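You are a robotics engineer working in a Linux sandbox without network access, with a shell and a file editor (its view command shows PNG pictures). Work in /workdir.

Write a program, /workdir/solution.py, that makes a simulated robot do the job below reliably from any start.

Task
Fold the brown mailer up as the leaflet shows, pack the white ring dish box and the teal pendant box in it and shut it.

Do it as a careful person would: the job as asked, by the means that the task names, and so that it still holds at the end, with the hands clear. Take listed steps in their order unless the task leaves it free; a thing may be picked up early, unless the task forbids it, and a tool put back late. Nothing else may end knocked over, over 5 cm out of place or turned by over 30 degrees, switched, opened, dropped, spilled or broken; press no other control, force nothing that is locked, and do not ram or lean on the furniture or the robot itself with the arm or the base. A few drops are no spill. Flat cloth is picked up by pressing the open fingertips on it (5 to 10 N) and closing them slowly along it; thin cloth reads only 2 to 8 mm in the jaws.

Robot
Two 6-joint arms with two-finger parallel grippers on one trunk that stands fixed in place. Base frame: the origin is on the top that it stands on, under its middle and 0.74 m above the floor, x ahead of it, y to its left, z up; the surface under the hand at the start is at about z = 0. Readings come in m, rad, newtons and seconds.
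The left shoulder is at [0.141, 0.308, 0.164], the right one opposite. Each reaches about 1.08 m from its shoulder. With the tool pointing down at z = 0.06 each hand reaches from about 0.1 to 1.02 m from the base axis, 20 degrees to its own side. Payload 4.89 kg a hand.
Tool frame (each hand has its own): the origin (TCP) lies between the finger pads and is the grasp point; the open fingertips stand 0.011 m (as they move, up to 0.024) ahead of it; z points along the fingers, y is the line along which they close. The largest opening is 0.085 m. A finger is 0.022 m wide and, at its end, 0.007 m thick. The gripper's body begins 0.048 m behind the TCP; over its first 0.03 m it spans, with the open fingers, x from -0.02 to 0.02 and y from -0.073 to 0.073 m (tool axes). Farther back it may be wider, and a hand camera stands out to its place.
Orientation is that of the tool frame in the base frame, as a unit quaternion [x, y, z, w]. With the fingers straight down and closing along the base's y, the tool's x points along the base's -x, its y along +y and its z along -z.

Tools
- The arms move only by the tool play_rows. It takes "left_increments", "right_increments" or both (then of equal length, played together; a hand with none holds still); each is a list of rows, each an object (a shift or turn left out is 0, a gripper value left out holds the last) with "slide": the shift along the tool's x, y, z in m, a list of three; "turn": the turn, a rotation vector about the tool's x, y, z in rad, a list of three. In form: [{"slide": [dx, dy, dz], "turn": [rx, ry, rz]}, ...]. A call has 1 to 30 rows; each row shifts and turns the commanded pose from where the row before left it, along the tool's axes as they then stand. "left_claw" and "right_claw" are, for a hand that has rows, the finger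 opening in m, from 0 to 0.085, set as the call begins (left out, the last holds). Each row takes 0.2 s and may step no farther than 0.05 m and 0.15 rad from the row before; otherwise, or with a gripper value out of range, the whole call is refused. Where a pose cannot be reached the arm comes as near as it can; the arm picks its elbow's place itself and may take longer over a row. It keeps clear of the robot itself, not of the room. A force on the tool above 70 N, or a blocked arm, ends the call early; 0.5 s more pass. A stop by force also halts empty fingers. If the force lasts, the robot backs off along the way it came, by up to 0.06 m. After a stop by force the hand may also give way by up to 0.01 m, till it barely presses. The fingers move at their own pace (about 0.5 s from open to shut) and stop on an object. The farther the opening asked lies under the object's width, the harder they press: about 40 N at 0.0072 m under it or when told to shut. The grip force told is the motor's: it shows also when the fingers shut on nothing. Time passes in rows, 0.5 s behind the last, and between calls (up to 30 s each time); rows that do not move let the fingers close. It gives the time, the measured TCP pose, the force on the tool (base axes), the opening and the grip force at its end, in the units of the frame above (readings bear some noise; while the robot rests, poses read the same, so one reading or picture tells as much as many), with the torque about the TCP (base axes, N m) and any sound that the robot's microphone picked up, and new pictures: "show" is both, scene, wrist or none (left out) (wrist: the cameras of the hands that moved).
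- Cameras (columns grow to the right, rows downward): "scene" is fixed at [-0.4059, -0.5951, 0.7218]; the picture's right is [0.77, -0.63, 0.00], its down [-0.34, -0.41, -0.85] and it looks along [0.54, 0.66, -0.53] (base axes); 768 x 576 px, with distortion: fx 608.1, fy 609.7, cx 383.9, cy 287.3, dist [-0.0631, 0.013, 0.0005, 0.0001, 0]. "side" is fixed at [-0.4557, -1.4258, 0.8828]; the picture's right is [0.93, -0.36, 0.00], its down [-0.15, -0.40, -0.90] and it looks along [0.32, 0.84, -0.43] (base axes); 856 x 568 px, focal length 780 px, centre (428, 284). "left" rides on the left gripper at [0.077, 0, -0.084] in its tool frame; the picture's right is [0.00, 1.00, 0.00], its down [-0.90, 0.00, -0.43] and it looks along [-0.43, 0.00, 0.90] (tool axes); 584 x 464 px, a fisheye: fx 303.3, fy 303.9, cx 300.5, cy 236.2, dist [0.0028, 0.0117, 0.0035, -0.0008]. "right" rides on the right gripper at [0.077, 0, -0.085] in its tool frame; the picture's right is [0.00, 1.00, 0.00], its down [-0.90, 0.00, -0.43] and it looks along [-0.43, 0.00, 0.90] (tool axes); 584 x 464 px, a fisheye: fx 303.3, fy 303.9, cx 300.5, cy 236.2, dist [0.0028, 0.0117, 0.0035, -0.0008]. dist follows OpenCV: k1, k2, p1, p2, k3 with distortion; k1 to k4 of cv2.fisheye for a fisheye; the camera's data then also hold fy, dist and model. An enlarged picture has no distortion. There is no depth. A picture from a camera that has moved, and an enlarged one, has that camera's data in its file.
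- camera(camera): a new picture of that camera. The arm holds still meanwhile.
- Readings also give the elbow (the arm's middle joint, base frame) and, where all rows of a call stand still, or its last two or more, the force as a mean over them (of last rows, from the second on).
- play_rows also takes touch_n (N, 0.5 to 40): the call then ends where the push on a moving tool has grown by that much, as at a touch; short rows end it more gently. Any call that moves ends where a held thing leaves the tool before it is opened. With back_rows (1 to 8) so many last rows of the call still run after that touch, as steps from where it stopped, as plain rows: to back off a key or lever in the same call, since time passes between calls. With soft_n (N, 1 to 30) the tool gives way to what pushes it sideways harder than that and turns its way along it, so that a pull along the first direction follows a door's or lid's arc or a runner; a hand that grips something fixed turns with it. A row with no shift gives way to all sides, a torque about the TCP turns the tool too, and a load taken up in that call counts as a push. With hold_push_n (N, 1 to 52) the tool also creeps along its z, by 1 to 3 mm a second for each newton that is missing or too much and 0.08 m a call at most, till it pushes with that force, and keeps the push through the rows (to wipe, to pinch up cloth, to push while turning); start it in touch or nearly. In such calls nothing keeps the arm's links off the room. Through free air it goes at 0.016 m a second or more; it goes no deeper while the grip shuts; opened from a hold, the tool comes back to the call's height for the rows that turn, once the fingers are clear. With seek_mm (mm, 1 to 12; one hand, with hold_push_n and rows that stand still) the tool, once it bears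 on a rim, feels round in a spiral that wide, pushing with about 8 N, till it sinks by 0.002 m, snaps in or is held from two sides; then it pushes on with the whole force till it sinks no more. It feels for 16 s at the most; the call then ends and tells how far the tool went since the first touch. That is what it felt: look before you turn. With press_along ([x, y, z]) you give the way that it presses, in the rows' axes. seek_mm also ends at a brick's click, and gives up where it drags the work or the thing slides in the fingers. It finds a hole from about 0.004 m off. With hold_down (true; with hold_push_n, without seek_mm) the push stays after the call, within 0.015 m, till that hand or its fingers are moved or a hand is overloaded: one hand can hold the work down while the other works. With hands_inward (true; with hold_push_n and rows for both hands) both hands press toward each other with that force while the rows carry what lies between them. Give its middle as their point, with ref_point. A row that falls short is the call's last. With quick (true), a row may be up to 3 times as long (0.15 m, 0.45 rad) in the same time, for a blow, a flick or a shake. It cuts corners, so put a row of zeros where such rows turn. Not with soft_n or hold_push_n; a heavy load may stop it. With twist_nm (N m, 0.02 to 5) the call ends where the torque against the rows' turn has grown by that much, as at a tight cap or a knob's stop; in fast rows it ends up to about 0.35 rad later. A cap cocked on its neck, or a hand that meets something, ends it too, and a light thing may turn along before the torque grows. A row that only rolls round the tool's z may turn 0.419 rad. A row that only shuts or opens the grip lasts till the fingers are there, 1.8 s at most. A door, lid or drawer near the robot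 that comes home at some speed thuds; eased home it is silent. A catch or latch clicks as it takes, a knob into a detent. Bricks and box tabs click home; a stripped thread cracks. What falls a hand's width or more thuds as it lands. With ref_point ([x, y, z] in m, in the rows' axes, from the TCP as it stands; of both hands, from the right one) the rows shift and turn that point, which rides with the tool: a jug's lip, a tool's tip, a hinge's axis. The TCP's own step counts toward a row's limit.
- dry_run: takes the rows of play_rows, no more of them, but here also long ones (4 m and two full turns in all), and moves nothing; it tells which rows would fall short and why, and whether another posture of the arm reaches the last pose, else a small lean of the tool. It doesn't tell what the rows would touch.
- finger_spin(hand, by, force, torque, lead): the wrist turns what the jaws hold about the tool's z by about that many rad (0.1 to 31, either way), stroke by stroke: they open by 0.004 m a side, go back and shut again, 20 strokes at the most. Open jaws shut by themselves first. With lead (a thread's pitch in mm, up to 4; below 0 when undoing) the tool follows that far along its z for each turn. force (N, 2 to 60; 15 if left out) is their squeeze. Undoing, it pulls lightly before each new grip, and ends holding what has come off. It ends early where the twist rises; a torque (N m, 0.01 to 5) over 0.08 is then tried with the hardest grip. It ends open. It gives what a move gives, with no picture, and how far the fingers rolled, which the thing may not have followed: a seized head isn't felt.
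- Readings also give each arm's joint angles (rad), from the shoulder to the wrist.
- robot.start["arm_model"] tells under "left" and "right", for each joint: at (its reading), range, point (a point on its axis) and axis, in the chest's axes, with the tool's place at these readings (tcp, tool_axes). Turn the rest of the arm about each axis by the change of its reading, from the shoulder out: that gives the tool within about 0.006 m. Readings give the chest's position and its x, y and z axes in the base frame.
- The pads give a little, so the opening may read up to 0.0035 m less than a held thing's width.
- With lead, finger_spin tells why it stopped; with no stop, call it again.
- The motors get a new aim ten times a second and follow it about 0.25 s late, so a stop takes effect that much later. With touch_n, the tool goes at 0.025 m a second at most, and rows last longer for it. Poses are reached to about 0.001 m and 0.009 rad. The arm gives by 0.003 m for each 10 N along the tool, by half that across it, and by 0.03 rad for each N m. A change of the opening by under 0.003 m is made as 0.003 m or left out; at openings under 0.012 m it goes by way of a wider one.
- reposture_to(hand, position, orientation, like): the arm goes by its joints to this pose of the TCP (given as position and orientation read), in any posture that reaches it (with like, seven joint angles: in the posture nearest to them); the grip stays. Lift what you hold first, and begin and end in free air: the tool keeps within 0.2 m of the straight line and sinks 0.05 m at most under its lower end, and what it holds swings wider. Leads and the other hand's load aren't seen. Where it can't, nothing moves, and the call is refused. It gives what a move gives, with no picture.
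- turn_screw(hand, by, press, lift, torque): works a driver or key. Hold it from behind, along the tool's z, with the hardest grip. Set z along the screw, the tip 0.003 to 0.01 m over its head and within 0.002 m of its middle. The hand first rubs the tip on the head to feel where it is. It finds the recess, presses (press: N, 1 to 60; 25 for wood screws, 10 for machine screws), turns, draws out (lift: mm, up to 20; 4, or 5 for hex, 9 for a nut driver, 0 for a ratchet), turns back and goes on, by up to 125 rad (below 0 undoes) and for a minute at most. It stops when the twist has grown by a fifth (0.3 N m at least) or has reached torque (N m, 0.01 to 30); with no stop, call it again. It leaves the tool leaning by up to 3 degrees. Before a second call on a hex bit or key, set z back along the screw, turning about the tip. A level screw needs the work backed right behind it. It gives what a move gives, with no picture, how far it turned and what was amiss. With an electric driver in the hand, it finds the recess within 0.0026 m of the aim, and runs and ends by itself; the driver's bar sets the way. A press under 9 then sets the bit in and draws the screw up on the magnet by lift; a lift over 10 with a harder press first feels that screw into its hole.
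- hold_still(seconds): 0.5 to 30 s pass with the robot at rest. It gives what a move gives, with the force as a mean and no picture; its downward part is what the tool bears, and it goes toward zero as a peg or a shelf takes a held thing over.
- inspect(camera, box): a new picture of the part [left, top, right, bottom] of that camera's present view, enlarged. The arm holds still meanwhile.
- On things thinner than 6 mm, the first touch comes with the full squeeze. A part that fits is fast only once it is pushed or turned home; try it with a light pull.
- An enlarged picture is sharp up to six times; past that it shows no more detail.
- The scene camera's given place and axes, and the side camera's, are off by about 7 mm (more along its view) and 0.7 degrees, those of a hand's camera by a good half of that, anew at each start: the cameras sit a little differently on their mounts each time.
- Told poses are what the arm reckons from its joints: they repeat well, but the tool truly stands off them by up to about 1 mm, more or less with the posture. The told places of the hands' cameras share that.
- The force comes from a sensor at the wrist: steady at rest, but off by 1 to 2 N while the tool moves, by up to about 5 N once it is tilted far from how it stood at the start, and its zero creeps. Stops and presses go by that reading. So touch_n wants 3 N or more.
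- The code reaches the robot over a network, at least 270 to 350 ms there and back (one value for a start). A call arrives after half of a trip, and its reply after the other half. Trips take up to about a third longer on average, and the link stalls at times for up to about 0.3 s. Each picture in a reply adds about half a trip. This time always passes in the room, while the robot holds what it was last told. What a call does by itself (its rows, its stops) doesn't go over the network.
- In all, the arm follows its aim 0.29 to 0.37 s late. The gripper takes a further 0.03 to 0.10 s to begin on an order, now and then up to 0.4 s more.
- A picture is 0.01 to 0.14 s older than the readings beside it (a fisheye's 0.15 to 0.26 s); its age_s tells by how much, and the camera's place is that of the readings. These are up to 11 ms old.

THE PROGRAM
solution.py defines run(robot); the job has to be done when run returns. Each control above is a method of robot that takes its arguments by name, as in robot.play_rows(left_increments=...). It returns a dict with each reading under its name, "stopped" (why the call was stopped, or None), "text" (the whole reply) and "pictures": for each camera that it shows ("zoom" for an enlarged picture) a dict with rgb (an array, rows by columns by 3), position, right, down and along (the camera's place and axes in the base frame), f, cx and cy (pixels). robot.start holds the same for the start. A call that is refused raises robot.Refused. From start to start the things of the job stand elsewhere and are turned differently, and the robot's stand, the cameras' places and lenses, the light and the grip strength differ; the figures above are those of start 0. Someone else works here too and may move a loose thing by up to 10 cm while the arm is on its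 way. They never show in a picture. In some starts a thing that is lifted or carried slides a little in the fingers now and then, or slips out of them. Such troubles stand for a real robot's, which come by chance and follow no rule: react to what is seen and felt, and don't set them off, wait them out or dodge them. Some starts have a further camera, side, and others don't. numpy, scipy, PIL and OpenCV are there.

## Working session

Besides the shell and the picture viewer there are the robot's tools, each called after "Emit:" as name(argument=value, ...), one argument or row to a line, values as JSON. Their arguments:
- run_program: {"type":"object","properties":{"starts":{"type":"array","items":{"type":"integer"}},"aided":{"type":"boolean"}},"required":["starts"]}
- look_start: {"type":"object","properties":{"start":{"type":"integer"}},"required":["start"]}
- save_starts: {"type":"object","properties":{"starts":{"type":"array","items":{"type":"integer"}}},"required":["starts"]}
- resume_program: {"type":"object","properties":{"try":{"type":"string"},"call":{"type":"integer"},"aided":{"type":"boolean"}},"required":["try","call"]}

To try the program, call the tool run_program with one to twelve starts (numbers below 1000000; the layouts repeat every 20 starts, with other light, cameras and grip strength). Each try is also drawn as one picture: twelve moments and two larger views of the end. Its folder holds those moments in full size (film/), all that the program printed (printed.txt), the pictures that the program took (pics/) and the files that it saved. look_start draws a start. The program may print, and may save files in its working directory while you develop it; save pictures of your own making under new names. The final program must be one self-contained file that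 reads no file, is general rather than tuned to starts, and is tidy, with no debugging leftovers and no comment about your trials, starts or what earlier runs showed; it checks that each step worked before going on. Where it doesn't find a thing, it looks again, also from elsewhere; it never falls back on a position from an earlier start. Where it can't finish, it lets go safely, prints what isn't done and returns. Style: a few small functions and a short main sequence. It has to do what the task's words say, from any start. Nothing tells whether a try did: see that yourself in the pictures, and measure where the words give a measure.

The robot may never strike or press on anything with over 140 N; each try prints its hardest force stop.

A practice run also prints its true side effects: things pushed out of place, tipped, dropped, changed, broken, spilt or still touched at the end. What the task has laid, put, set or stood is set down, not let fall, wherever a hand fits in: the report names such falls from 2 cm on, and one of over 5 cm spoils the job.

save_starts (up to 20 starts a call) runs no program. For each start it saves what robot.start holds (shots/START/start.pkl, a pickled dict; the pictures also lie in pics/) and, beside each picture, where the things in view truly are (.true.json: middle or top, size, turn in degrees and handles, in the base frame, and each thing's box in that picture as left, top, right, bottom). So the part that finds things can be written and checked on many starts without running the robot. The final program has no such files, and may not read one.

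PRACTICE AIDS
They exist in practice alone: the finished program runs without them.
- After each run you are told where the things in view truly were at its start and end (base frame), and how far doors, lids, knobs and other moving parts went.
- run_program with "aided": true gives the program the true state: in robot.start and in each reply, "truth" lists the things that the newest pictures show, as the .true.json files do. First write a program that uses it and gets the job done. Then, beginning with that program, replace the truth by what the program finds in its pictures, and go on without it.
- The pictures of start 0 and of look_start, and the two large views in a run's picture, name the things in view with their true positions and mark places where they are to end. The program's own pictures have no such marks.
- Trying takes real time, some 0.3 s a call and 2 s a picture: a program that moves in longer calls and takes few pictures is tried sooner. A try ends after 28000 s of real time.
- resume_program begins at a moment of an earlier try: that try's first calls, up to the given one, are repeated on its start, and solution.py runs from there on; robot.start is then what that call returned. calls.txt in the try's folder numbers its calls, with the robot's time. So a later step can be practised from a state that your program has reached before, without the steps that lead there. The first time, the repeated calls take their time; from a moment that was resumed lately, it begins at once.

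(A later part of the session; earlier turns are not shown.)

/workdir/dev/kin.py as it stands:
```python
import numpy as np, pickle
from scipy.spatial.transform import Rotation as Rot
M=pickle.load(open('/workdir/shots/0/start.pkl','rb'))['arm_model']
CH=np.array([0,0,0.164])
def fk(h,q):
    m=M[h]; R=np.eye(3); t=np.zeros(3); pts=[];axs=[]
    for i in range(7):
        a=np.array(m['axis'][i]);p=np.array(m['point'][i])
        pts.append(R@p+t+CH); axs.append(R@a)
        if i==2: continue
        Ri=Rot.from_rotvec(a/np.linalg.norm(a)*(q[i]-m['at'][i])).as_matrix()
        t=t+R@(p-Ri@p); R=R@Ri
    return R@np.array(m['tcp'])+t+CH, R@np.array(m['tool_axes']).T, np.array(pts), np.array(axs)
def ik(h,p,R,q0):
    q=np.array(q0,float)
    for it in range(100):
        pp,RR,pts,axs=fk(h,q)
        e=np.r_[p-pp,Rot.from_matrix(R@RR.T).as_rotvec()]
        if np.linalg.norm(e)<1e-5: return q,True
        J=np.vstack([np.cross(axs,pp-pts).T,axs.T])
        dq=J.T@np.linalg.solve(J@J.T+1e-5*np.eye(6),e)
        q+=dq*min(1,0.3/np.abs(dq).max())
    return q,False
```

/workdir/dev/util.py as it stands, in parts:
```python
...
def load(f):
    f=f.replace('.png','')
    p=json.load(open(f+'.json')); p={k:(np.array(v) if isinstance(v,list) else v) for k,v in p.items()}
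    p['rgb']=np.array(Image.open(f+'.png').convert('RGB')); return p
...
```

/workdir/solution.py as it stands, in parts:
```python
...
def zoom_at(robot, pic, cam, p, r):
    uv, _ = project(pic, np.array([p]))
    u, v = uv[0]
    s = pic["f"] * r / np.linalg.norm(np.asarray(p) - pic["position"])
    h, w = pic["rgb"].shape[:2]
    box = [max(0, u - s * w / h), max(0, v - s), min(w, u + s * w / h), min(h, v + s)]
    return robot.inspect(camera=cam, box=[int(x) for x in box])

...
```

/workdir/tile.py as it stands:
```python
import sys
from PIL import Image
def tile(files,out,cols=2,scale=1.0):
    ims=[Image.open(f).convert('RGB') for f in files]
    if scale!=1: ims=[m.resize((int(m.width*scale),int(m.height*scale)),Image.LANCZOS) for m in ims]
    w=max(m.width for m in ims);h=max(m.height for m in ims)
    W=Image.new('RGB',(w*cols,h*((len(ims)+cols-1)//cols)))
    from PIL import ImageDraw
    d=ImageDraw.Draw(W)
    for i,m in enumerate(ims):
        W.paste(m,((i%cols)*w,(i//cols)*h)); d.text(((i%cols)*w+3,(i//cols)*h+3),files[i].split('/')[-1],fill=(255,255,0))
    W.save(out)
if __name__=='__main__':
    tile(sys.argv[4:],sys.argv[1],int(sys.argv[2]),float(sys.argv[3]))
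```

```bash
cd /workdir && cat > dev/motion.py <<'EOF'
import numpy as np
import cv2
from scipy.spatial.transform import Rotation as Rot

HANDS = ("left", "right")
OTHER = {"left": "right", "right": "left"}
ARM_BASE = {"left": np.array([0.06, 0.42]), "right": np.array([0.06, -0.42])}
OPEN = 0.085
SAFE_Z = 0.33


def sin(deg):
    return np.sin(np.radians(deg))


def cos(deg):
    return np.cos(np.radians(deg))


def wrap(deg):
    return (deg + 180.0) % 360.0 - 180.0


def bearing(v):
    return np.degrees(np.arctan2(v[1], v[0]))


def rot(x=0.0, y=0.0, z=0.0):
    """Rotation matrix of a rotation vector in degrees."""
    return Rot.from_rotvec([x, y, z], degrees=True).as_matrix()


def tool(heading, lean=(0, 0)):
    """Fingers down, camera toward `heading`, wrist leaning by `lean` degrees along x and y."""
    return rot(-lean[1], lean[0]) @ rot(z=heading) @ np.diag([1.0, -1.0, -1.0])


def heading_and_lean(R):
    up = -R[:, 2]
    lean = up[:2] / max(np.hypot(*up[:2]), 1e-9) * np.degrees(np.arccos(np.clip(up[2], -1, 1)))
    return bearing(rot(-lean[1], lean[0]).T @ R[:, 0]), lean


def tip_ahead(opening):
    """How far the fingertips stand ahead of the TCP at this opening."""
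    return np.sqrt(0.0575**2 - (opening / 2 - 0.0057) ** 2) - 0.0332


class Arms:
    """Turns lists of poses into rows and keeps track of what was commanded."""

    def __init__(self, robot):
        self.robot, self.last = robot, robot.start
        self.aim = {h: self.pose(h) for h in HANDS}

    def pose(self, hand):
        return np.array(self.last[hand + "_position"], float), Rot.from_quat(self.last[hand + "_orientation"]).as_matrix()

    def force(self, hand):
        return np.array(self.last[hand + "_contact_force"], float)

    def width(self, hand):
        return self.last[hand + "_grip_width"]

    def _steps(self, paths, step, turn):
        now = {h: self.aim[h] for h in paths}
        for i in range(max(map(len, paths.values()))):
            goal = {h: path[min(i, len(path) - 1)] for h, path in paths.items()}
            shift = {h: goal[h][0] - now[h][0] for h in paths}
            spin = {h: Rot.from_matrix(now[h][1].T @ goal[h][1]).as_rotvec() for h in paths}
            n = int(max(max(np.linalg.norm(shift[h]) / step, np.linalg.norm(spin[h]) / turn) for h in paths) - 1e-6) + 1
            for s in np.arange(1, n + 1) / n:
                yield {h: (now[h][0] + s * shift[h], now[h][1] @ Rot.from_rotvec(s * spin[h]).as_matrix()) for h in paths}
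            now = goal

    def go(self, paths, step=0.045, turn=0.145, claws=None, show=None, **options):
        """Moves the hands together through their lists of poses."""
        steps = list(self._steps(paths, step, turn))
        for first in range(0, len(steps), 30):
            call = dict(options, **{h + "_claw": float(w) for h, w in (claws or {}).items()})
            for h in paths:
                call[h + "_increments"] = rows = []
                for p, R in (s[h] for s in steps[first:first + 30]):
                    p0, R0 = self.aim[h]
                    rows.append({"slide": (R0.T @ (p - p0)).tolist(), "turn": Rot.from_matrix(R0.T @ R).as_rotvec().tolist()})
                    self.aim[h] = (p, R)
            if show and first + 30 >= len(steps):
                call["show"] = show
            self.last = self.robot.play_rows(**call)
            if self.last["stopped"]:
                self.aim = {h: self.pose(h) for h in HANDS}
                break
        return self.last

    def move(self, hand, *poses, claw=None, **options):
        return self.go({hand: poses}, claws=None if claw is None else {hand: claw}, **options)

    def route(self, hand, goal, height=SAFE_Z):
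        """Up to `height`, round the arm's base without winding the wrist up, and down to the goal."""
        ends = []
        for p, R in (self.aim[hand], goal):
            heading, lean = heading_and_lean(R)
            out = p[:2] - ARM_BASE[hand]
            inward = bearing(-ARM_BASE[hand] + [0.3, 0])
            azimuth = inward + wrap(bearing(out) - inward)
            ends.append(np.r_[np.hypot(*out), azimuth, max(p[2], height), wrap(heading - azimuth - 180), lean])
        change = np.abs(ends[1] - ends[0])
        path = []
        for r, azimuth, z, twist, *lean in np.linspace(*ends, 2 + int(max(change[1] / 30, change[3] / 90))):
            path.append((np.r_[ARM_BASE[hand] + r * np.array([cos(azimuth), sin(azimuth)]), z], tool(twist + azimuth + 180, lean)))
        return path + [goal]


def shifted(pose, x=0.0, y=0.0, z=0.0):
    return pose[0] + [x, y, z], pose[1]


class Frame:
    """Millimetre axes on the table: u along the mailer, v toward its lid; side -1 mirrors u."""

    def __init__(self, x, y, yaw, side=1):
        self.place, self.side = np.array([x, y, yaw], float), side
        self.origin = np.array([x, y, 0.0])
        self.axes = rot(z=yaw) @ np.diag([side, 1.0, 1.0])

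    def point(self, p):
        return self.origin + np.asarray(p, float) @ self.axes.T / 1000

    def pose(self, p, heading, lean=(0, 0), corner=(0, 0), opening=0.0):
        """TCP pose that brings a spot of the fingertips (`corner`, tool x and y in mm) to p."""
        R = self.axes @ tool(heading, lean)
        tip = R @ [corner[0] / 1000, corner[1] / 1000, tip_ahead(opening)]
        return self.point(p) - tip, R @ np.diag([1.0, self.side, 1.0])
EOF
cat > dev/dbg.py <<'EOF'

import pickle, time
np.set_printoptions(precision=3, suppress=True, linewidth=200)

def note(*a):
    with open("notes.txt", "a") as f:
        print(*a, file=f)

SHORT = {"front wall": "F", "back wall": "B", "lid": "L", "tuck flap": "T"}
def truth(r):
    out = {}
    for t in r.get("truth") or []:
        n = t["name"].replace("brown mailer ", "")
        if "now" in t:
            out[SHORT.get(n) or "".join(w[0] for w in n.split())] = t["now"]
        elif n == "brown mailer":
            out["M"] = (*t["centre"], t["yaw"], t.get("tilt"))
        elif n.startswith(("white", "teal")):
            out[n.split()[0]] = (*t["centre"], t["yaw"], t.get("tilt"))
    return out

class Spy:
    """Logs every call."""
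    def __init__(self, robot, n0=0):
        self._r, self.start, self.Refused, self.log, self.n, self.arms = robot, robot.start, robot.Refused, {}, n0, None
        self.newest = robot.start
    def __getattr__(self, name):
        def call(**kw):
            r = getattr(self._r, name)(**kw)
            self.n += 1
            self.newest = r
            self.log[self.n] = dict(name=name, r={k: v for k, v in r.items() if k != "pictures"}, aim=dict(self.arms.aim) if self.arms else None)
            pickle.dump(self.log, open("log.pkl", "wb"))
            if r.get("stopped"): note("  STOPPED", self.n, r["stopped"])
            return r
        return call

def say(arms, tag, fr=None, keys=None):
    L = arms.last
    r = arms.robot.newest
    s = " ".join(f"{k}={v}" for k, v in sorted(truth(r).items()) if (k in keys if keys else (k == "M" or not isinstance(v, tuple) and abs(v) > 0.5)))
    extra = [f"{k}:{str(v)[:90]}" for k, v in L.items() if not k.startswith(("left_", "right_", "chest", "left joints", "right joints", "stopped in")) and k not in ("text", "t", "truth", "pictures") and v]
    A = fr.axes if fr else np.eye(3)
    f = lambda h: np.round(arms.force(h) @ A).astype(int)
    e = lambda h: round(1000 * float(np.linalg.norm(arms.pose(h)[0] - arms.aim[h][0])), 1)
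    note(f"#{arms.robot.n} {tag} t={L['t']} L{f('left')}e{e('left')} R{f('right')}e{e('right')}", s, *extra)

def begin(robot):
    spy = Spy(robot, RESUME["n"] if RESUME else 0)
    arms = spy.arms = Arms(spy)
    if RESUME:
        arms.aim = {h: (np.array(p), np.array(R)) for h, (p, R) in RESUME["aim"].items()}
    return arms

def snap(arms, p, r=0.15, cam="side"):
    pic = dict(CAMS[cam]) if RESUME else arms.robot.start["pictures"][cam]
    if RESUME: pic["rgb"] = np.zeros(pic["shape"])
    return zoom_at(arms.robot, pic, cam, p, r)
EOF
cat > mk <<'EOF'
#!/usr/bin/env python3
"""mk [-r try call] files... -> solution.py"""
import sys, pickle, os, py_compile, numpy as np
os.chdir('/workdir')
a = sys.argv[1:]
head = "RESUME = None\n"
if a[0] == '-r':
    t, n = a[1], int(a[2]); a = a[3:]
    log = pickle.load(open(f'runs/{t}/log.pkl', 'rb'))
    aim = {h: (p.tolist(), R.tolist()) for h, (p, R) in log[n]['aim'].items()}
    head = f"RESUME = {dict(n=n, aim=aim, state=log[n].get('state'))!r}\n"
    f = f"shots/{t.split('start')[1].split('_')[0]}/start.pkl"
    if os.path.exists(f):
        pics = pickle.load(open(f, 'rb'))['pictures']
        cams = {c: {**{k: (np.asarray(v).tolist()) for k, v in p.items() if k != 'rgb'}, 'shape': p['rgb'].shape} for c, p in pics.items() if c in ('scene', 'side')}
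        head += f"CAMS = {cams!r}\n"
open('solution.py', 'w').write(head + "".join(open(f if '/' in f else f'dev/{f}.py').read() for f in a))
py_compile.compile('solution.py', doraise=True)
EOF
cat > dev/e5.py <<'EOF'

def run(robot):
    arms = begin(robot)
    M = truth(robot.start)["M"]
    place = np.array([M[0], M[1], M[3]])
    s = 1 if place[1] > 0 else -1
    far = "right" if s > 0 else "left"
    near = OTHER[far]
    fr = Frame(*place, s)
    flipped = sin(place[2]) > 0
    hd = 90 if flipped else 0
    grip = lambda f, z: f.pose((0, 0 if flipped else 110, z), hd, opening=OPEN)
    park = (np.array([0.36, 0.42 * s, 0.4]), tool(120 * s))
    arms.go({near: arms.route(near, park, 0.4), far: arms.route(far, (np.array([0.25, -0.1 * s, 0.4]), tool(-90 * s)), 0.4)}, show="wrist")
    say(arms, "look")
    arms.move(far, *arms.route(far, grip(fr, 10)))
    say(arms, "above")
    arms.move(far, grip(fr, -2), step=0.004)
    say(arms, "press")
    goal = np.array([0.21, -0.12, 0.0]) if flipped else np.array([place[0] - 0.03, 0.19, -105])
    for a, b in ((0, .5), (.5, 1)):
        arms.move(far, *[grip(Frame(*(place + t * (goal - place)), s), -2) for t in np.linspace(a, b, 5)[1:]], step=0.015, turn=0.08)
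        say(arms, "drag"); note("  want", place + b * (goal - place), arms.width(far))
    arms.move(far, grip(Frame(*goal, s), 200), show="wrist")
    say(arms, "up")
EOF
./mk motion cam dbg e5
```

```text
(no output)
```

Emit:
run_program(
  starts=[0,12,13],
  aided=true,
)

```text
start 0: the program ran to its end; ended at 15 s after 6 calls; force stops 0; side effects: none; picture: runs/011_start0/film.png
truly, at the start (base frame, m): brown mailer middle [0.001, 0.211, 0.002], turned -82.0 degrees; white ring dish box middle [0.228, -0.122, 0.01], turned 6.0 degrees; brown mailer inside top [0.005, 0.211, 0.003], turned -82.0 degrees; teal pendant box middle [0.301, -0.309, 0.009], turned -127.0 degrees; mailer leaflet middle [0.381, 0.18, 0.133], turned -90.0 degrees; brown mailer right lid wing middle [0.179, 0.135, 0.002], turned to 0.0 degrees (shut 90.0, open 0.0)
truly, at the end (base frame, m): brown mailer middle [0.001, 0.211, 0.002], turned -82.0 degrees; white ring dish box middle [0.228, -0.122, 0.01], turned 6.0 degrees; brown mailer inside top [0.005, 0.211, 0.003], turned -82.0 degrees; teal pendant box middle [0.301, -0.309, 0.009], turned -127.0 degrees; brown mailer right back ear middle [0.097, 0.115, 0.002], turned to 0.0 degrees (shut 90.0, open 0.0); brown mailer right outer wall middle [0.017, 0.092, 0.002], turned to -0.0 degrees (shut 90.0, open 0.0); brown mailer back wall middle [0.084, 0.222, 0.002], turned to -0.0 degrees (shut 90.0, open 0.0); brown mailer right lid wing middle [0.179, 0.135, 0.002], turned to 0.0 degrees (shut 90.0, open 0.0); brown mailer right wall top middle [0.022, 0.058, 0.002], turned to 0.0 degrees (shut 90.0, open 0.0); brown mailer lid middle [0.165, 0.234, 0.002], turned to -0.0 degrees (shut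 90.0, open 0.0); brown mailer right inner wall middle [0.027, 0.025, 0.002], turned to 0.0 degrees (shut 90.0, open 0.0); brown mailer right front ear middle [-0.065, 0.092, 0.002], turned to -0.0 degrees (shut 90.0, open 0.0); mailer leaflet middle [0.381, 0.18, 0.133], turned -90.0 degrees; brown mailer front wall middle [-0.081, 0.199, 0.002], turned to 0.0 degrees (shut 90.0, open 0.0); brown mailer tuck flap middle [0.242, 0.245, 0.002], turned to -0.0 degrees (shut 90.0, open 0.0); brown mailer left back ear middle [0.067, 0.329, 0.002], turned to 0.0 degrees (shut 90.0, open 0.0)
truly, parts that move: brown mailer right lid wing turns from 90 (shut) to 0 (open) degrees: 0 at the start, 0 to 0 on the way, 0 at the end; brown mailer back wall turns from 90 (shut) to 0 (open) degrees: -0 at the start, -0 to -0 on the way, -0 at the end; brown mailer lid turns from 90 (shut) to 0 (open) degrees: -0 at the start, -0 to -0 on the way, -0 at the end; brown mailer right back ear turns from 90 (shut) to 0 (open) degrees: 0 at the start, 0 to 0 on the way, 0 at the end; brown mailer tuck flap turns from 90 (shut) to 0 (open) degrees: -0 at the start, -0 to -0 on the way, -0 at the end; brown mailer left lid wing turns from 90 (shut) to 0 (open) degrees: 0 at the start, 0 to 0 on the way, 0 at the end; brown mailer left back ear turns from 90 (shut) to 0 (open) degrees: 0 at the start, 0 to 0 on the way, 0 at the end; brown mailer right outer wall turns from 90 (shut) to 0 (open) degrees: -0 at the start, -0 to -0 on the way, -0 at the end

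start 12: the program ran to its end; ended at 18 s after 6 calls; force stops 0; side effects: none; picture: runs/011_start12/film.png
truly, at the start (base frame, m): brown mailer middle [0.055, 0.204, 0.002], turned -58.0 degrees; white ring dish box middle [0.253, -0.147, 0.01], turned 117.0 degrees; brown mailer inside top [0.058, 0.206, 0.003], turned -58.0 degrees; teal pendant box middle [0.017, -0.192, 0.009], turned -16.0 degrees; mailer leaflet middle [0.441, 0.072, 0.133], turned -86.0 degrees; brown mailer right lid wing middle [0.248, 0.208, 0.002], turned to 0.0 degrees (shut 90.0, open 0.0); brown mailer right back ear middle [0.182, 0.156, 0.002], turned to 0.0 degrees (shut 90.0, open 0.0); brown mailer right inner wall middle [0.155, 0.045, 0.002], turned to 0.0 degrees (shut 90.0, open 0.0); brown mailer right wall top middle [0.137, 0.074, 0.002], turned to 0.0 degrees (shut 90.0, open 0.0); brown mailer right outer wall middle [0.118, 0.103, 0.002], turned to -0.0 degrees (shut 90.0, open 0.0); brown mailer tuck flap middle [0.262, 0.334, 0.002], turned to -0.0 degrees (shut 90.0, open 0.0); brown mailer lid middle [0.195, 0.292, 0.002], turned to -0.0 degrees (shut 90.0, open 0.0); brown mailer back wall middle [0.126, 0.249, 0.002], turned to -0.0 degrees (shut 90.0, open 0.0); brown mailer right front ear middle [0.043, 0.069, 0.002], turned to -0.0 degrees (shut 90.0, open 0.0)
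truly, at the end (base frame, m): brown mailer middle [0.055, 0.204, 0.002], turned -58.0 degrees; white ring dish box middle [0.253, -0.147, 0.01], turned 117.0 degrees; brown mailer inside top [0.058, 0.206, 0.003], turned -58.0 degrees; teal pendant box middle [0.017, -0.192, 0.009], turned -16.0 degrees; brown mailer tuck flap middle [0.262, 0.334, 0.002], turned to -0.0 degrees (shut 90.0, open 0.0); brown mailer lid middle [0.195, 0.292, 0.002], turned to -0.0 degrees (shut 90.0, open 0.0)
truly, parts that move: brown mailer right lid wing turns from 90 (shut) to 0 (open) degrees: 0 at the start, 0 to 0 on the way, 0 at the end; brown mailer right back ear turns from 90 (shut) to 0 (open) degrees: 0 at the start, 0 to 0 on the way, 0 at the end; brown mailer right inner wall turns from 90 (shut) to 0 (open) degrees: 0 at the start, 0 to 0 on the way, 0 at the end; brown mailer right wall top turns from 90 (shut) to 0 (open) degrees: 0 at the start, 0 to 0 on the way, 0 at the end; brown mailer right outer wall turns from 90 (shut) to 0 (open) degrees: -0 at the start, -0 to -0 on the way, -0 at the end; brown mailer tuck flap turns from 90 (shut) to 0 (open) degrees: -0 at the start, -0 to -0 on the way, -0 at the end; brown mailer lid turns from 90 (shut) to 0 (open) degrees: -0 at the start, -0 to -0 on the way, -0 at the end; brown mailer back wall turns from 90 (shut) to 0 (open) degrees: -0 at the start, -0 to -0 on the way, -0 at the end

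start 13: the program ran to its end; ended at 14 s after 6 calls; force stops 0; side effects: none; picture: runs/011_start13/film.png
truly, at the start (base frame, m): brown mailer middle [0.174, -0.248, 0.002], turned 63.0 degrees; white ring dish box middle [0.001, 0.235, 0.01], turned -6.0 degrees; brown mailer inside top [0.171, -0.246, 0.003], turned 63.0 degrees; teal pendant box middle [0.287, 0.221, 0.009], turned 100.0 degrees; brown mailer front wall middle [0.248, -0.286, 0.002], turned to 0.0 degrees (shut 90.0, open 0.0); brown mailer right front ear middle [0.297, -0.189, 0.002], turned to -0.0 degrees (shut 90.0, open 0.0); brown mailer left front ear middle [0.198, -0.381, 0.002], turned to -0.0 degrees (shut 90.0, open 0.0)
truly, at the end (base frame, m): brown mailer middle [0.174, -0.248, 0.002], turned 63.0 degrees; white ring dish box middle [0.001, 0.235, 0.01], turned -6.0 degrees; brown mailer inside top [0.171, -0.246, 0.003], turned 63.0 degrees; teal pendant box middle [0.287, 0.221, 0.009], turned 100.0 degrees; brown mailer left front ear middle [0.198, -0.381, 0.002], turned to -0.0 degrees (shut 90.0, open 0.0); brown mailer front wall middle [0.248, -0.286, 0.002], turned to 0.0 degrees (shut 90.0, open 0.0)
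truly, parts that move: brown mailer front wall turns from 90 (shut) to 0 (open) degrees: 0 at the start, 0 to 0 on the way, 0 at the end; brown mailer right front ear turns from 90 (shut) to 0 (open) degrees: -0 at the start, -0 to -0 on the way, -0 at the end; brown mailer left front ear turns from 90 (shut) to 0 (open) degrees: -0 at the start, -0 to -0 on the way, -0 at the end; brown mailer right inner wall turns from 90 (shut) to 0 (open) degrees: 0 at the start, 0 to 0 on the way, 0 at the end; brown mailer back wall turns from 90 (shut) to 0 (open) degrees: -0 at the start, -0 to -0 on the way, -0 at the end; brown mailer right outer wall turns from 90 (shut) to 0 (open) degrees: -0 at the start, -0 to -0 on the way, -0 at the end; brown mailer left outer wall turns from 90 (shut) to 0 (open) degrees: -0 at the start, -0 to -0 on the way, -0 at the end; brown mailer right back ear turns from 90 (shut) to 0 (open) degrees: 0 at the start, 0 to 0 on the way, 0 at the end
```

```bash
cd /workdir; for i in 3 2 1; do d=$(./last $i); echo $d; cat $d/notes.txt; ls -l --time-style=full-iso $d/notes.txt $d/solution.py; done
```

```text
/workdir/runs/011_start0
#1 look t=4.1 L[0 0 0]e0.6 R[ 1  1 -1]e0.4 M=(0.001, 0.211, 0.002, -82.0, 0)
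#2 above t=7.6 L[0 0 0]e0.6 R[0 0 0]e315.5 M=(0.001, 0.211, 0.002, -82.0, 0) right hand out of reach, approached as far as the arm can:row 10 (row 10: the arm would meet the other arm; short by 0.029 m and 0.017 rad)
#3 press t=9.2 L[0 0 0]e0.5 R[0 1 0]e315.9 M=(0.001, 0.211, 0.002, -82.0, 0)
#4 drag t=11.1 L[0 0 0]e0.5 R[0 1 0]e315.0 M=(0.001, 0.211, 0.002, -82.0, 0)
  want [ -0.014   0.201 -93.5  ] 0.0853
#5 drag t=13.0 L[0 0 0]e0.5 R[0 1 0]e315.8 M=(0.001, 0.211, 0.002, -82.0, 0)
  want [  -0.029    0.19  -105.   ] 0.0853
#6 up t=14.4 L[0 0 0]e0.5 R[0 0 0]e157.8 M=(0.001, 0.211, 0.002, -82.0, 0) right hand out of reach, approached as far as the arm can:row 2 (row 2: the arm would meet the other arm; short by 0.038 m and 0.0 rad)
-rw-r--r-- 1 agent agent   819 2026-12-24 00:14:44.659037804 +0000 /workdir/runs/011_start0/notes.txt
-rw-r--r-- 1 agent agent 10522 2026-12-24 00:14:26.287272598 +0000 /workdir/runs/011_start0/solution.py
/workdir/runs/011_start12
#1 look t=5.0 L[0 0 0]e0.8 R[0 0 0]e0.2 M=(0.055, 0.204, 0.002, -58.0, 0)
#2 above t=8.6 L[ 0  0 -1]e0.9 R[-1 -1  0]e291.3 M=(0.055, 0.204, 0.002, -58.0, 0) right hand out of reach, approached as far as the arm can:row 11 (row 11: the arm would meet the other arm; short by 0.026 m and 0.0 rad)
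#3 press t=9.8 L[ 0  0 -1]e0.7 R[-1  0  0]e302.7 M=(0.055, 0.204, 0.002, -58.0, 0) right hand out of reach, approached as far as the arm can:row 1 (row 1: the arm would meet the other arm; short by 0.004 m and 0.0 rad)
#4 drag t=12.5 L[ 0  0 -1]e0.7 R[-1  0  0]e302.3 M=(0.055, 0.204, 0.002, -58.0, 0)
  want [  0.04    0.197 -81.5  ] 0.0853
#5 drag t=15.3 L[0 0 0]e0.7 R[0 0 0]e302.2 M=(0.055, 0.204, 0.002, -58.0, 0)
  want [   0.025    0.19  -105.   ] 0.0853
#6 up t=17.3 L[ 0  0 -1]e0.7 R[-1  0  0]e302.6 M=(0.055, 0.204, 0.002, -58.0, 0)
-rw-r--r-- 1 agent agent   838 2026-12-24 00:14:47.799090634 +0000 /workdir/runs/011_start12/notes.txt
-rw-r--r-- 1 agent agent 10522 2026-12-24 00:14:26.484832223 +0000 /workdir/runs/011_start12/solution.py
/workdir/runs/011_start13
#1 look t=3.9 L[-1  0  0]e0.4 R[0 0 0]e0.5 M=(0.174, -0.248, 0.002, 63.0, 0)
#2 above t=7.7 L[-1  0  1]e265.0 R[0 0 0]e0.6 M=(0.174, -0.248, 0.002, 63.0, 0) left hand out of reach, approached as far as the arm can:row 12 (row 12: the arm would meet the other arm; short by 0.044 m and 0.0 rad)
#3 press t=8.9 L[-1  0  1]e276.9 R[0 0 0]e0.7 M=(0.174, -0.248, 0.002, 63.0, 0) left hand out of reach, approached as far as the arm can:row 1 (row 1: the arm would meet the other arm; short by 0.004 m and 0.0 rad)
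#4 drag t=10.1 L[ 0 -1  1]e283.4 R[0 0 0]e0.7 M=(0.174, -0.248, 0.002, 63.0, 0) left hand out of reach, approached as far as the arm can:row 1 (row 1: the arm would meet the other arm; short by 0.004 m and 0.035 rad)
  want [ 0.192 -0.184 31.5  ] 0.0853
#5 drag t=11.3 L[ 0 -1  1]e305.3 R[0 0 0]e0.7 M=(0.174, -0.248, 0.002, 63.0, 0) left hand out of reach, approached as far as the arm can:row 1 (row 1: the arm would meet the other arm; short by 0.008 m and 0.07 rad)
  want [ 0.21 -0.12  0.  ] 0.0853
#6 up t=13.3 L[0 0 0]e305.0 R[0 0 0]e0.7 M=(0.174, -0.248, 0.002, 63.0, 0)
-rw-r--r-- 1 agent agent  1088 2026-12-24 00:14:44.764935496 +0000 /workdir/runs/011_start13/notes.txt
-rw-r--r-- 1 agent agent 10522 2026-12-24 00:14:26.010431123 +0000 /workdir/runs/011_start13/solution.py
```

View /workdir/runs/011_start0/film.png

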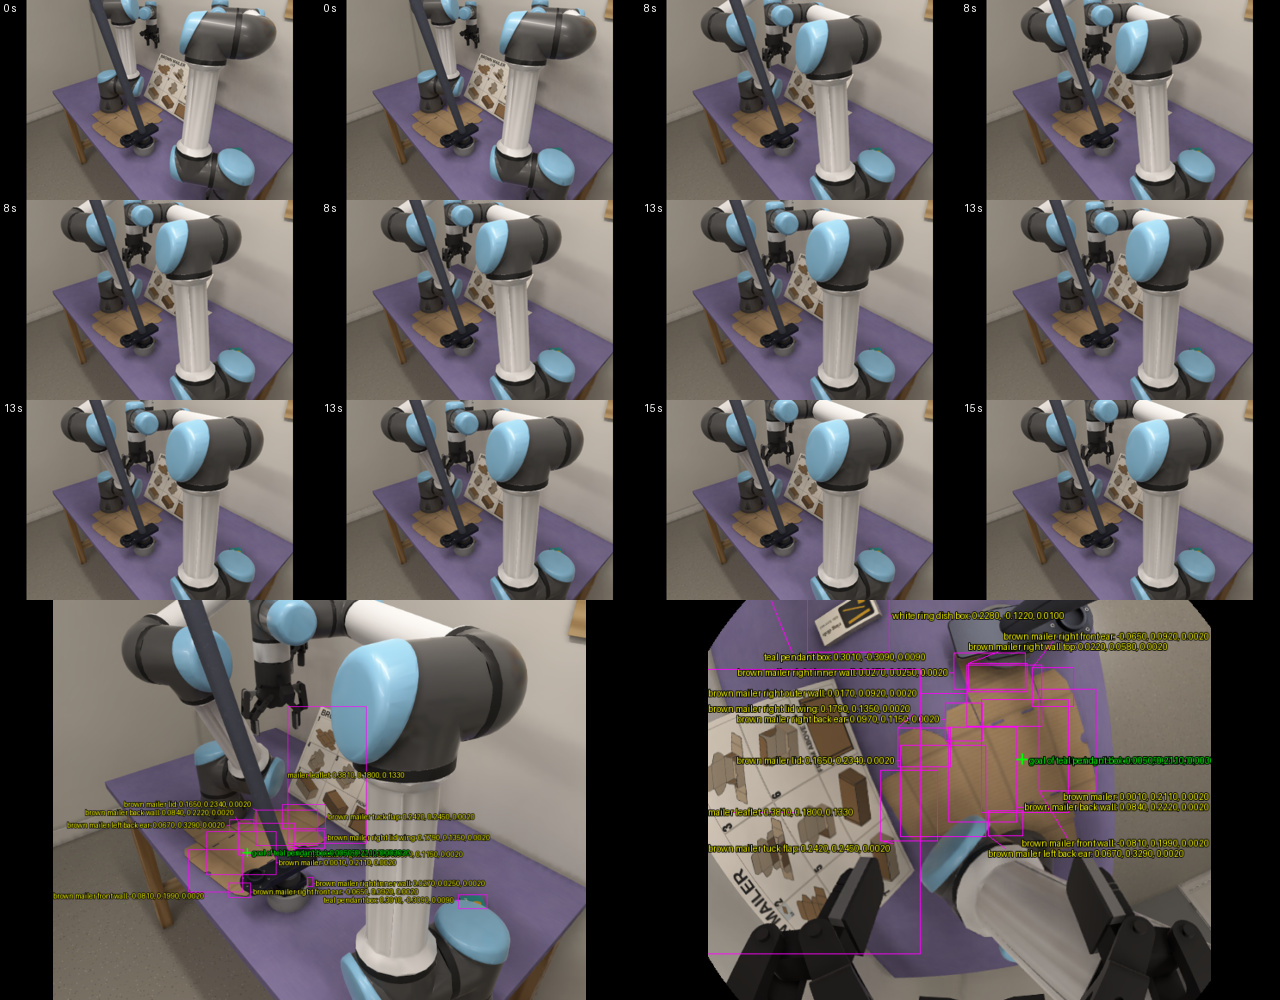

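```bash
cd /workdir && python3 -c "
import pickle,sys,numpy as np
np.set_printoptions(precision=3,suppress=True,linewidth=200)
sys.path.insert(0,'dev')
from kin import *
for h in M:
  for k in M[h]: print(h,k,np.array(M[h][k]).round(4).tolist())
for s in (0,12,13):
  L=pickle.load(open(f'runs/011_start{s}/log.pkl','rb'))
  r=L[2]['r']
  if s==0: print(r['text'])
  for h in ('left','right'):
    p,R,pts,ax=fk(h,r[h+'_joint angles']); print(h,p,r[h+'_joint angles']);print(pts.round(3).tolist())
"
```

```text
left at [-0.6236, -0.0468, 0.0, 1.8588, 1.8108, 1.5715, -0.6236]
left range [[-2.9671, 2.9671], [-1.6581, 1.9548], [0.0, 0.0], [0.0349, 2.8623], [-1.1519, 4.7648], [-2.9671, 2.9671], [-3.0543, 3.0543]]
left point [[0.06, 0.42, 0.0], [0.1406, 0.308, 0.0], [0.1406, 0.308, 0.0], [0.0479, 0.4027, 0.4246], [0.3569, 0.625, 0.3309], [0.4311, 0.5219, 0.3309], [0.5122, 0.5803, 0.2308]]
left axis [[0.0, 0.0, -1.0], [-0.5839, 0.8118, 0.0], [0.0, 0.0, 0.0], [-0.5839, 0.8118, 0.0], [0.5839, -0.8118, 0.0], [0.8118, 0.5839, -0.0012], [0.0013, 0.0002, 1.0]]Traceback (most recent call last):
  File "<string>", line 7, in <module>
    for k in M[h]: print(h,k,np.array(M[h][k]).round(4).tolist())
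                             ~~~~~~~~~~~~~~~~~~~~~~~^^^
numpy._core._exceptions._UFuncOutputCastingError: Cannot cast ufunc 'multiply' output from dtype('float64') to dtype('bool') with casting rule 'same_kind'
```

```bash
cd /workdir && python3 -c "
import pickle
L=pickle.load(open('runs/011_start0/log.pkl','rb'))
print(L[2]['r']['text'][:1500])
"; ls shots/19/pics; python3 tile.py tmp/a.png 2 1 shots/19/pics/*scene.png shots/19/pics/*side.png; cat shots/19/pics/*scene.json | head -c 600
```

```text
t: 7.6
left_position: [0.3596, 0.4201, 0.3996]
left_orientation: [0.499, 0.866, 0.002, 0.0]
left_contact_force: [0.2, -0.1, 0.1]
left_moment: [0.02, 0.05, 0.01]
left_grip_width: 0.0853
left_gripper_force: 0.1
left_joint angles: [-0.463, -0.517, 0.0, 1.808, 1.297, 1.573, -1.508]
left_elbow: [-0.1249, 0.3199, 0.5339]
right_position: [0.1211, 0.2004, 0.3352]
right_orientation: [0.75, -0.662, 0.001, 0.002]
right_contact_force: [-0.4, -0.2, -0.3]
right_moment: [0.04, -0.05, 0.0]
right_grip_width: 0.0853
right_gripper_force: 0.1
right_joint angles: [1.255, 0.281, 0.0, 1.278, 1.555, 1.571, -0.44]
right_elbow: [0.0901, -0.306, 0.572]
right hand out of reach, approached as far as the arm can: row 10 (row 10: the arm would meet the other arm; short by 0.029 m and 0.017 rad)
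right joints allow a turn about the tool's z of: [0.0, -1.745]
chest position: [0.0001, 0.0, 0.164]
chest axes: [[1.0, 0.0, 0.0], [0.0, 1.0, 0.0], [0.0, 0.0, 1.0]]
000_left.json
000_left.png
000_left.true.json
000_right.json
000_right.png
000_right.true.json
000_scene.json
000_scene.png
000_scene.true.json
000_side.json
000_side.png
000_side.true.json
{"position": [0.4974, -0.6707, 0.7003], "right": [0.8904, 0.4552, 0.0], "down": [0.3209, -0.6276, -0.7093], "along": [-0.3229, 0.6315, -0.7049], "f": 716.2, "cx": 383.9, "cy": 287.3, "fy": 718.0, "dist": [-0.0631, 0.013, 0.0005, 0.0001, 0], "model": "radial", "age_s": 0.025}
```

View /workdir/tmp/a.png

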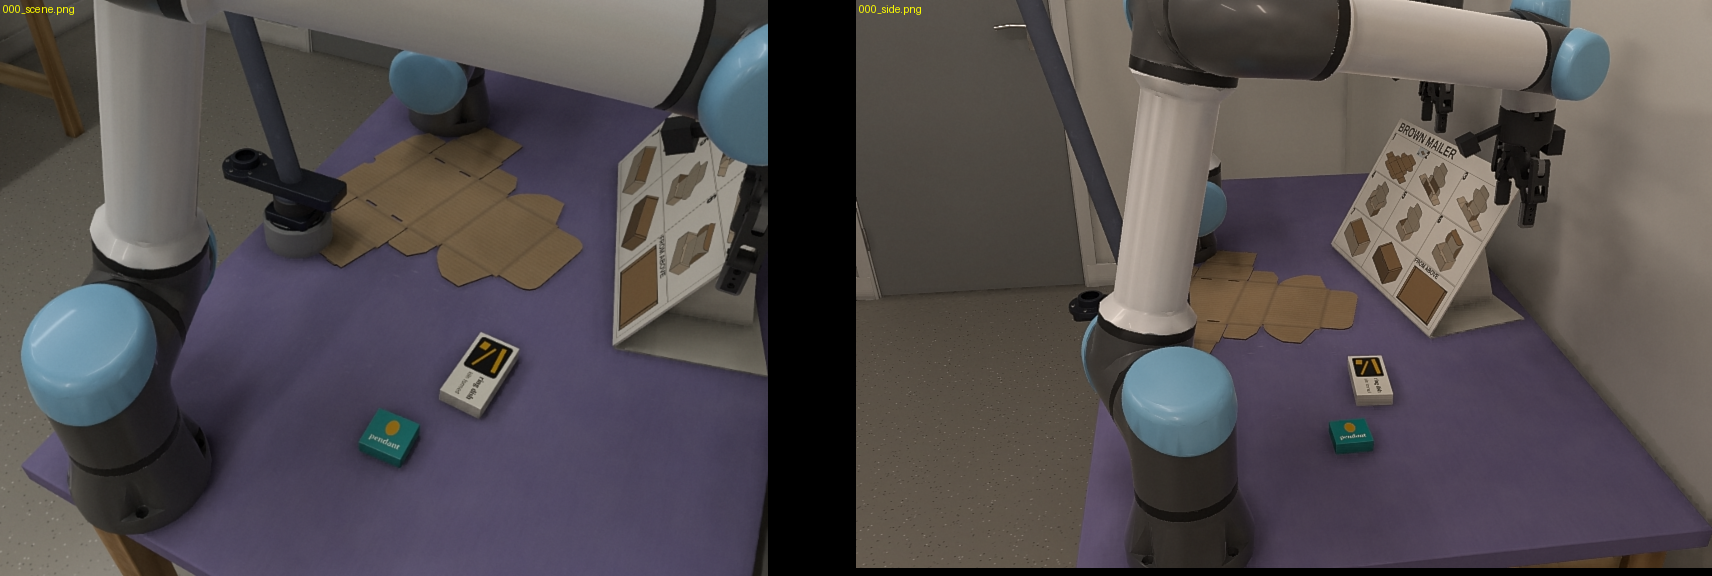

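```bash
cd /workdir && python3 -c "
import sys; sys.path.insert(0,'dev')
from util import *
def hit(p,u,v,y=0):
    d=p['along']+p['right']*(u-p['cx'])/p['f']+p['down']*(v-p['cy'])/p['f']; return p['position']+d*(y-p['position'][1])/d[1]
a=load('shots/19/pics/000_scene');b=load('shots/19/pics/000_side')
for uv in ((287,175),(240,15),(225,165),(343,192),(298,235)): print(hit(a,*uv))
for uv in ((1110-856,225),(1030-856,0),(1070-856,305)): print(hit(b,*uv))
"
cat > dev/mock.py <<'EOF'
"""Offline clearance model."""
import numpy as np, cv2, pickle
from scipy.spatial import cKDTree
from scipy.spatial.distance import cdist
from PIL import Image
exec(open('/workdir/dev/motion.py').read())
np.set_printoptions(precision=3, suppress=True, linewidth=200)
Z=np.array([0,0,1.])
def arm_points(hand,p,R):
    s=1 if hand=='right' else -1
    b=np.r_[ARM_BASE[hand],0.164]
    W=p-0.242*R[:,2]; d=(W-b)[:2]; r=np.hypot(*d)
    az=bearing(d)-s*np.degrees(np.arcsin(min(1,0.134/r)))
    f=np.array([cos(az),sin(az),0]); n=s*np.array([-sin(az),cos(az),0])
    a=-s*np.cross(n,R[:,2]); a/=np.linalg.norm(a)
    V=W-0.1*a; U=V-0.127*n
    x,z=(U-b)@f,(U-b)[2]; D=np.hypot(x,z)
    e=np.arctan2(z,x)+np.arccos(np.clip((0.425**2+D*D-0.392**2)/(2*0.425*D),-1,1))
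    E=b+0.425*(np.cos(e)*f+np.sin(e)*Z)
    q4=np.pi-np.arccos(np.clip((0.425**2+0.392**2-D*D)/(2*.425*.392),-1,1))
    q7=np.degrees(np.arctan2(R[:,1]@a,-R[:,0]@a))
    return dict(b=b,f=f,n=n,a=a,W=W,V=V,U=U,E=E,r=r,q7=q7,q4=q4,az=az,z=R[:,2])
def caps(hand,p,R):
    k=arm_points(hand,p,R); b,n,E,U,V,W,z,a=[k[x] for x in 'b n E U V W z a'.split()]
    return k,[('base',b-0.1*Z,b+0.02*Z,0.062),('shoulder',b+0.04*n,b+0.158*n,0.06),('upper',b+0.138*n,E+0.138*n,0.05),('elbow',E+0.027*n,E+0.147*n,0.058),
      ('fore',E+0.007*n,U,0.04),('w1',U-0.02*n,U+0.12*n,0.04),('w2',V-0.02*a,W,0.04),('w3',W-0.02*z,W+0.1*z,0.04)]
def spheres(cs):
    P=[];r=[];nm=[]
    for name,a,b,rad in cs:
        n=max(2,int(np.linalg.norm(np.array(a)-b)/0.015)); P.append(np.linspace(a,b,n)); r+=[rad]*n; nm+=[name]*n
    return np.vstack(P),np.array(r),nm
def hull_pts(a,b,step=0.004):
    """lofted box between two rectangles (x0,x1,y0,y1,z)"""
    a,b=np.array(a,float)/1000,np.array(b,float)/1000; out=[]
    n=max(2,int(np.abs(a-b).max()/step)+1)
    for i,t in enumerate(np.linspace(0,1,n)):
        x0,x1,y0,y1,z=a+(b-a)*t
        xs=np.linspace(x0,x1,max(2,int(abs(x1-x0)/step)+1)); ys=np.linspace(y0,y1,max(2,int(abs(y1-y0)/step)+1))
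        X,Y=np.meshgrid(xs,ys); m=np.ones(X.shape,bool)
        if 0<i<n-1: m[1:-1,1:-1]=False
        out.append(np.c_[X[m],Y[m],np.full(m.sum(),z)])
    return np.vstack(out)
_g={}
def gripper(w):
    w=round(w,3)
    if w in _g: return _g[w]
    t=tip_ahead(w)*1000; h=w*500
    th=np.arcsin(0.037/0.0575)-np.arcsin((w/2-0.0057)/0.0575)
    dy=30.6+31.5*np.cos(th)+3.75*np.sin(th); dz=54.9+31.5*np.sin(th)-3.75*np.cos(th)-138.6
    parts=[]
    for s in (1,-1):
        parts+=[('pad',hull_pts((-11,11,s*h,s*(h+7.5),t),(-11,11,s*h,s*(h+7.5),t-37.5),0.003)),
          ('follower',hull_pts((-7.5,7.5,s*(h+6),s*(h+12.5),t-6),(-13.5,13.5,s*(h+3),s*(h+31),t-50),0.003)),
          ('coupler',hull_pts((-13.5,13.5,s*(h+20),s*(h+31),t-50),(-13.5,13.5,s*(dy-6),s*(dy+6.5),dz))),
          ('link',hull_pts((-19.5,19.5,s*(h+2),s*(h+13),t-55),(-19.5,19.5,s*7,s*19,-78))),
          ('driver',hull_pts((-13,13,s*(dy-6),s*(dy+6),dz),(-13,13,s*25,s*37,-90)))]
    parts+=[('body',hull_pts((-30,30,-37,37,-65),(-37.5,37.5,-37.5,37.5,-101),0.006)),
       ('cyl',np.array([[0.04*cos(a),0.04*sin(a),z] for a in range(0,360,10) for z in np.arange(-0.1,-0.3,-0.007)])),
       ('camera',hull_pts((65,98,-14,14,-84),(65,98,-14,14,-118),0.005)),('strut',hull_pts((70,80,-5,5,-105),(30,40,-5,5,-130),0.005)),
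       ('back',hull_pts((-55,-30,-20,20,-84),(-55,-30,-20,20,-124),0.005))]
    _g[w]=np.vstack([p for _,p in parts]),np.array(sum([[n]*len(p) for n,p in parts],[]))
    return _g[w]
POLE=spheres([('pole',(-0.005,0,0.1),(-0.26,0,0.85),0.02),('foot',(0,0,0.0),(0,0,0.05),0.05),('plate',(-0.1,0.02,0.09),(0.05,0.02,0.09),0.012),('plate',(-0.1,-0.02,0.09),(0.05,-0.02,0.09),0.012)])
def clear(poses,widths,leaf=None):
    out={};S={};G={}
    for h,(p,R) in poses.items():
        k,cs=caps(h,p,R); S[h]=spheres(cs); g,nm=gripper(widths[h]); G[h]=(p+g@R.T,np.zeros(len(g)),nm)
        out[h[0]+' reach']=(k['r']-0.21,''); out[h[0]+' q7']=((175-abs(k['q7']))/1000,''); out[h[0]+' elbow']=((2.86-k['q4'])*0.4,'')
        out[h[0]+' self']=dist(cat(G[h],spheres(cs[6:])),spheres(cs[:3]))
        out[h[0]+' pole']=dist(cat(G[h],S[h]),POLE)
        if leaf is not None:
            P,r,nm=cat(G[h],S[h]); d=leaf.query(P)[0]-r; i=d.argmin(); out[h[0]+' leaf']=(d[i],nm[i])
    if len(poses)==2:
        d,i=cKDTree(G['left'][0]).query(G['right'][0][::2]); j=d.argmin()
        out['arms']=min(dist(cat(G['left'],S['left']),S['right']),dist(S['left'],G['right']),(d[j],G['left'][2][i[j]]+'/'+G['right'][2][2*j]))
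    return out
def cat(a,b): return np.vstack([a[0],b[0]]),np.r_[a[1],b[1]],list(a[2])+list(b[2])
def dist(a,b):
    D=cdist(a[0],b[0])-a[1][:,None]-b[1]; i,j=np.unravel_index(D.argmin(),D.shape); return D[i,j],a[2][i]+'/'+b[2][j]
def leaflet(cx,cy,yaw):
    a,t=np.meshgrid(np.linspace(-.21,.21,60),np.linspace(0,1,50))
    P=np.c_[a.ravel(),-0.0965+0.185*t.ravel(),0.265*t.ravel()]
    return cKDTree(P@rot(z=yaw).T+[cx,cy,0])
def show(c,lim=0.04): return "  ".join(f"{k} {v[0]*1000:.0f} {v[1]}" for k,v in sorted(c.items(),key=lambda kv:kv[1][0]) if v[0]<lim)
EOF
python3 -c "
import sys; sys.path.insert(0,'dev')
from mock import *
for s in (0,12,13):
  L=pickle.load(open(f'runs/011_start{s}/log.pkl','rb'))
  r=L[2]['r']
  P={h:(np.array(r[h+'_position']),Rot.from_quat(r[h+'_orientation']).as_matrix()) for h in HANDS}
  print(show(clear(P,{h:0.085 for h in HANDS}),0.1))
  for h in HANDS:
    k=arm_points(h,*P[h]); print(k['E'],r[h+'_elbow'],np.radians([k['az'],k['q7']]),k['q4'],r[h+'_joint angles'])
"
```

```text
[0.002  0.     0.1045]
[-0.0399 -0.      0.3254]
[-0.1076  0.      0.0863]
[0.092 0.    0.106]
[ 0.0094  0.     -0.0031]
[-0.0427  0.      0.24  ]
[-0.1151  0.      0.5625]
[-0.1175  0.      0.1082]
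arms -0 upper/follower  l q7 89   l reach 89 
[-0.128  0.327  0.534] [-0.1249, 0.3199, 0.5339] [0.462 1.508] 1.8085544607081434 [-0.463, -0.517, 0.0, 1.808, 1.297, 1.573, -1.508]
[ 0.097 -0.308  0.572] [0.0901, -0.306, 0.572] [ 1.256 -0.439] 1.2759214204794556 [1.255, 0.281, 0.0, 1.278, 1.555, 1.571, -0.44]
arms -3 upper/pad  l q7 88   l reach 88 
[-0.128  0.325  0.533] [-0.1241, 0.3191, 0.5341] [0.468 1.515] 1.808272154203538 [-0.466, -0.517, 0.0, 1.808, 1.293, 1.569, -1.515]
[ 0.119 -0.245  0.547] [0.1119, -0.243, 0.5471] [ 1.246 -0.881] 1.1024833887842789 [1.246, 0.449, 0.0, 1.103, 1.548, 1.571, -0.881]
arms 16 camera/upper  r q7 89   r reach 90 
[0.123 0.257 0.552] [0.116, 0.2549, 0.5519] [-1.203 -0.733] 1.207901270466362 [1.203, 0.422, 0.0, 1.208, 1.627, 1.571, 0.731]
[-0.127 -0.328  0.535] [-0.124, -0.322, 0.535] [-0.458 -1.505] 1.8058081450110903 [-0.457, -0.511, 0.0, 1.805, 1.295, 1.574, -1.504]
```

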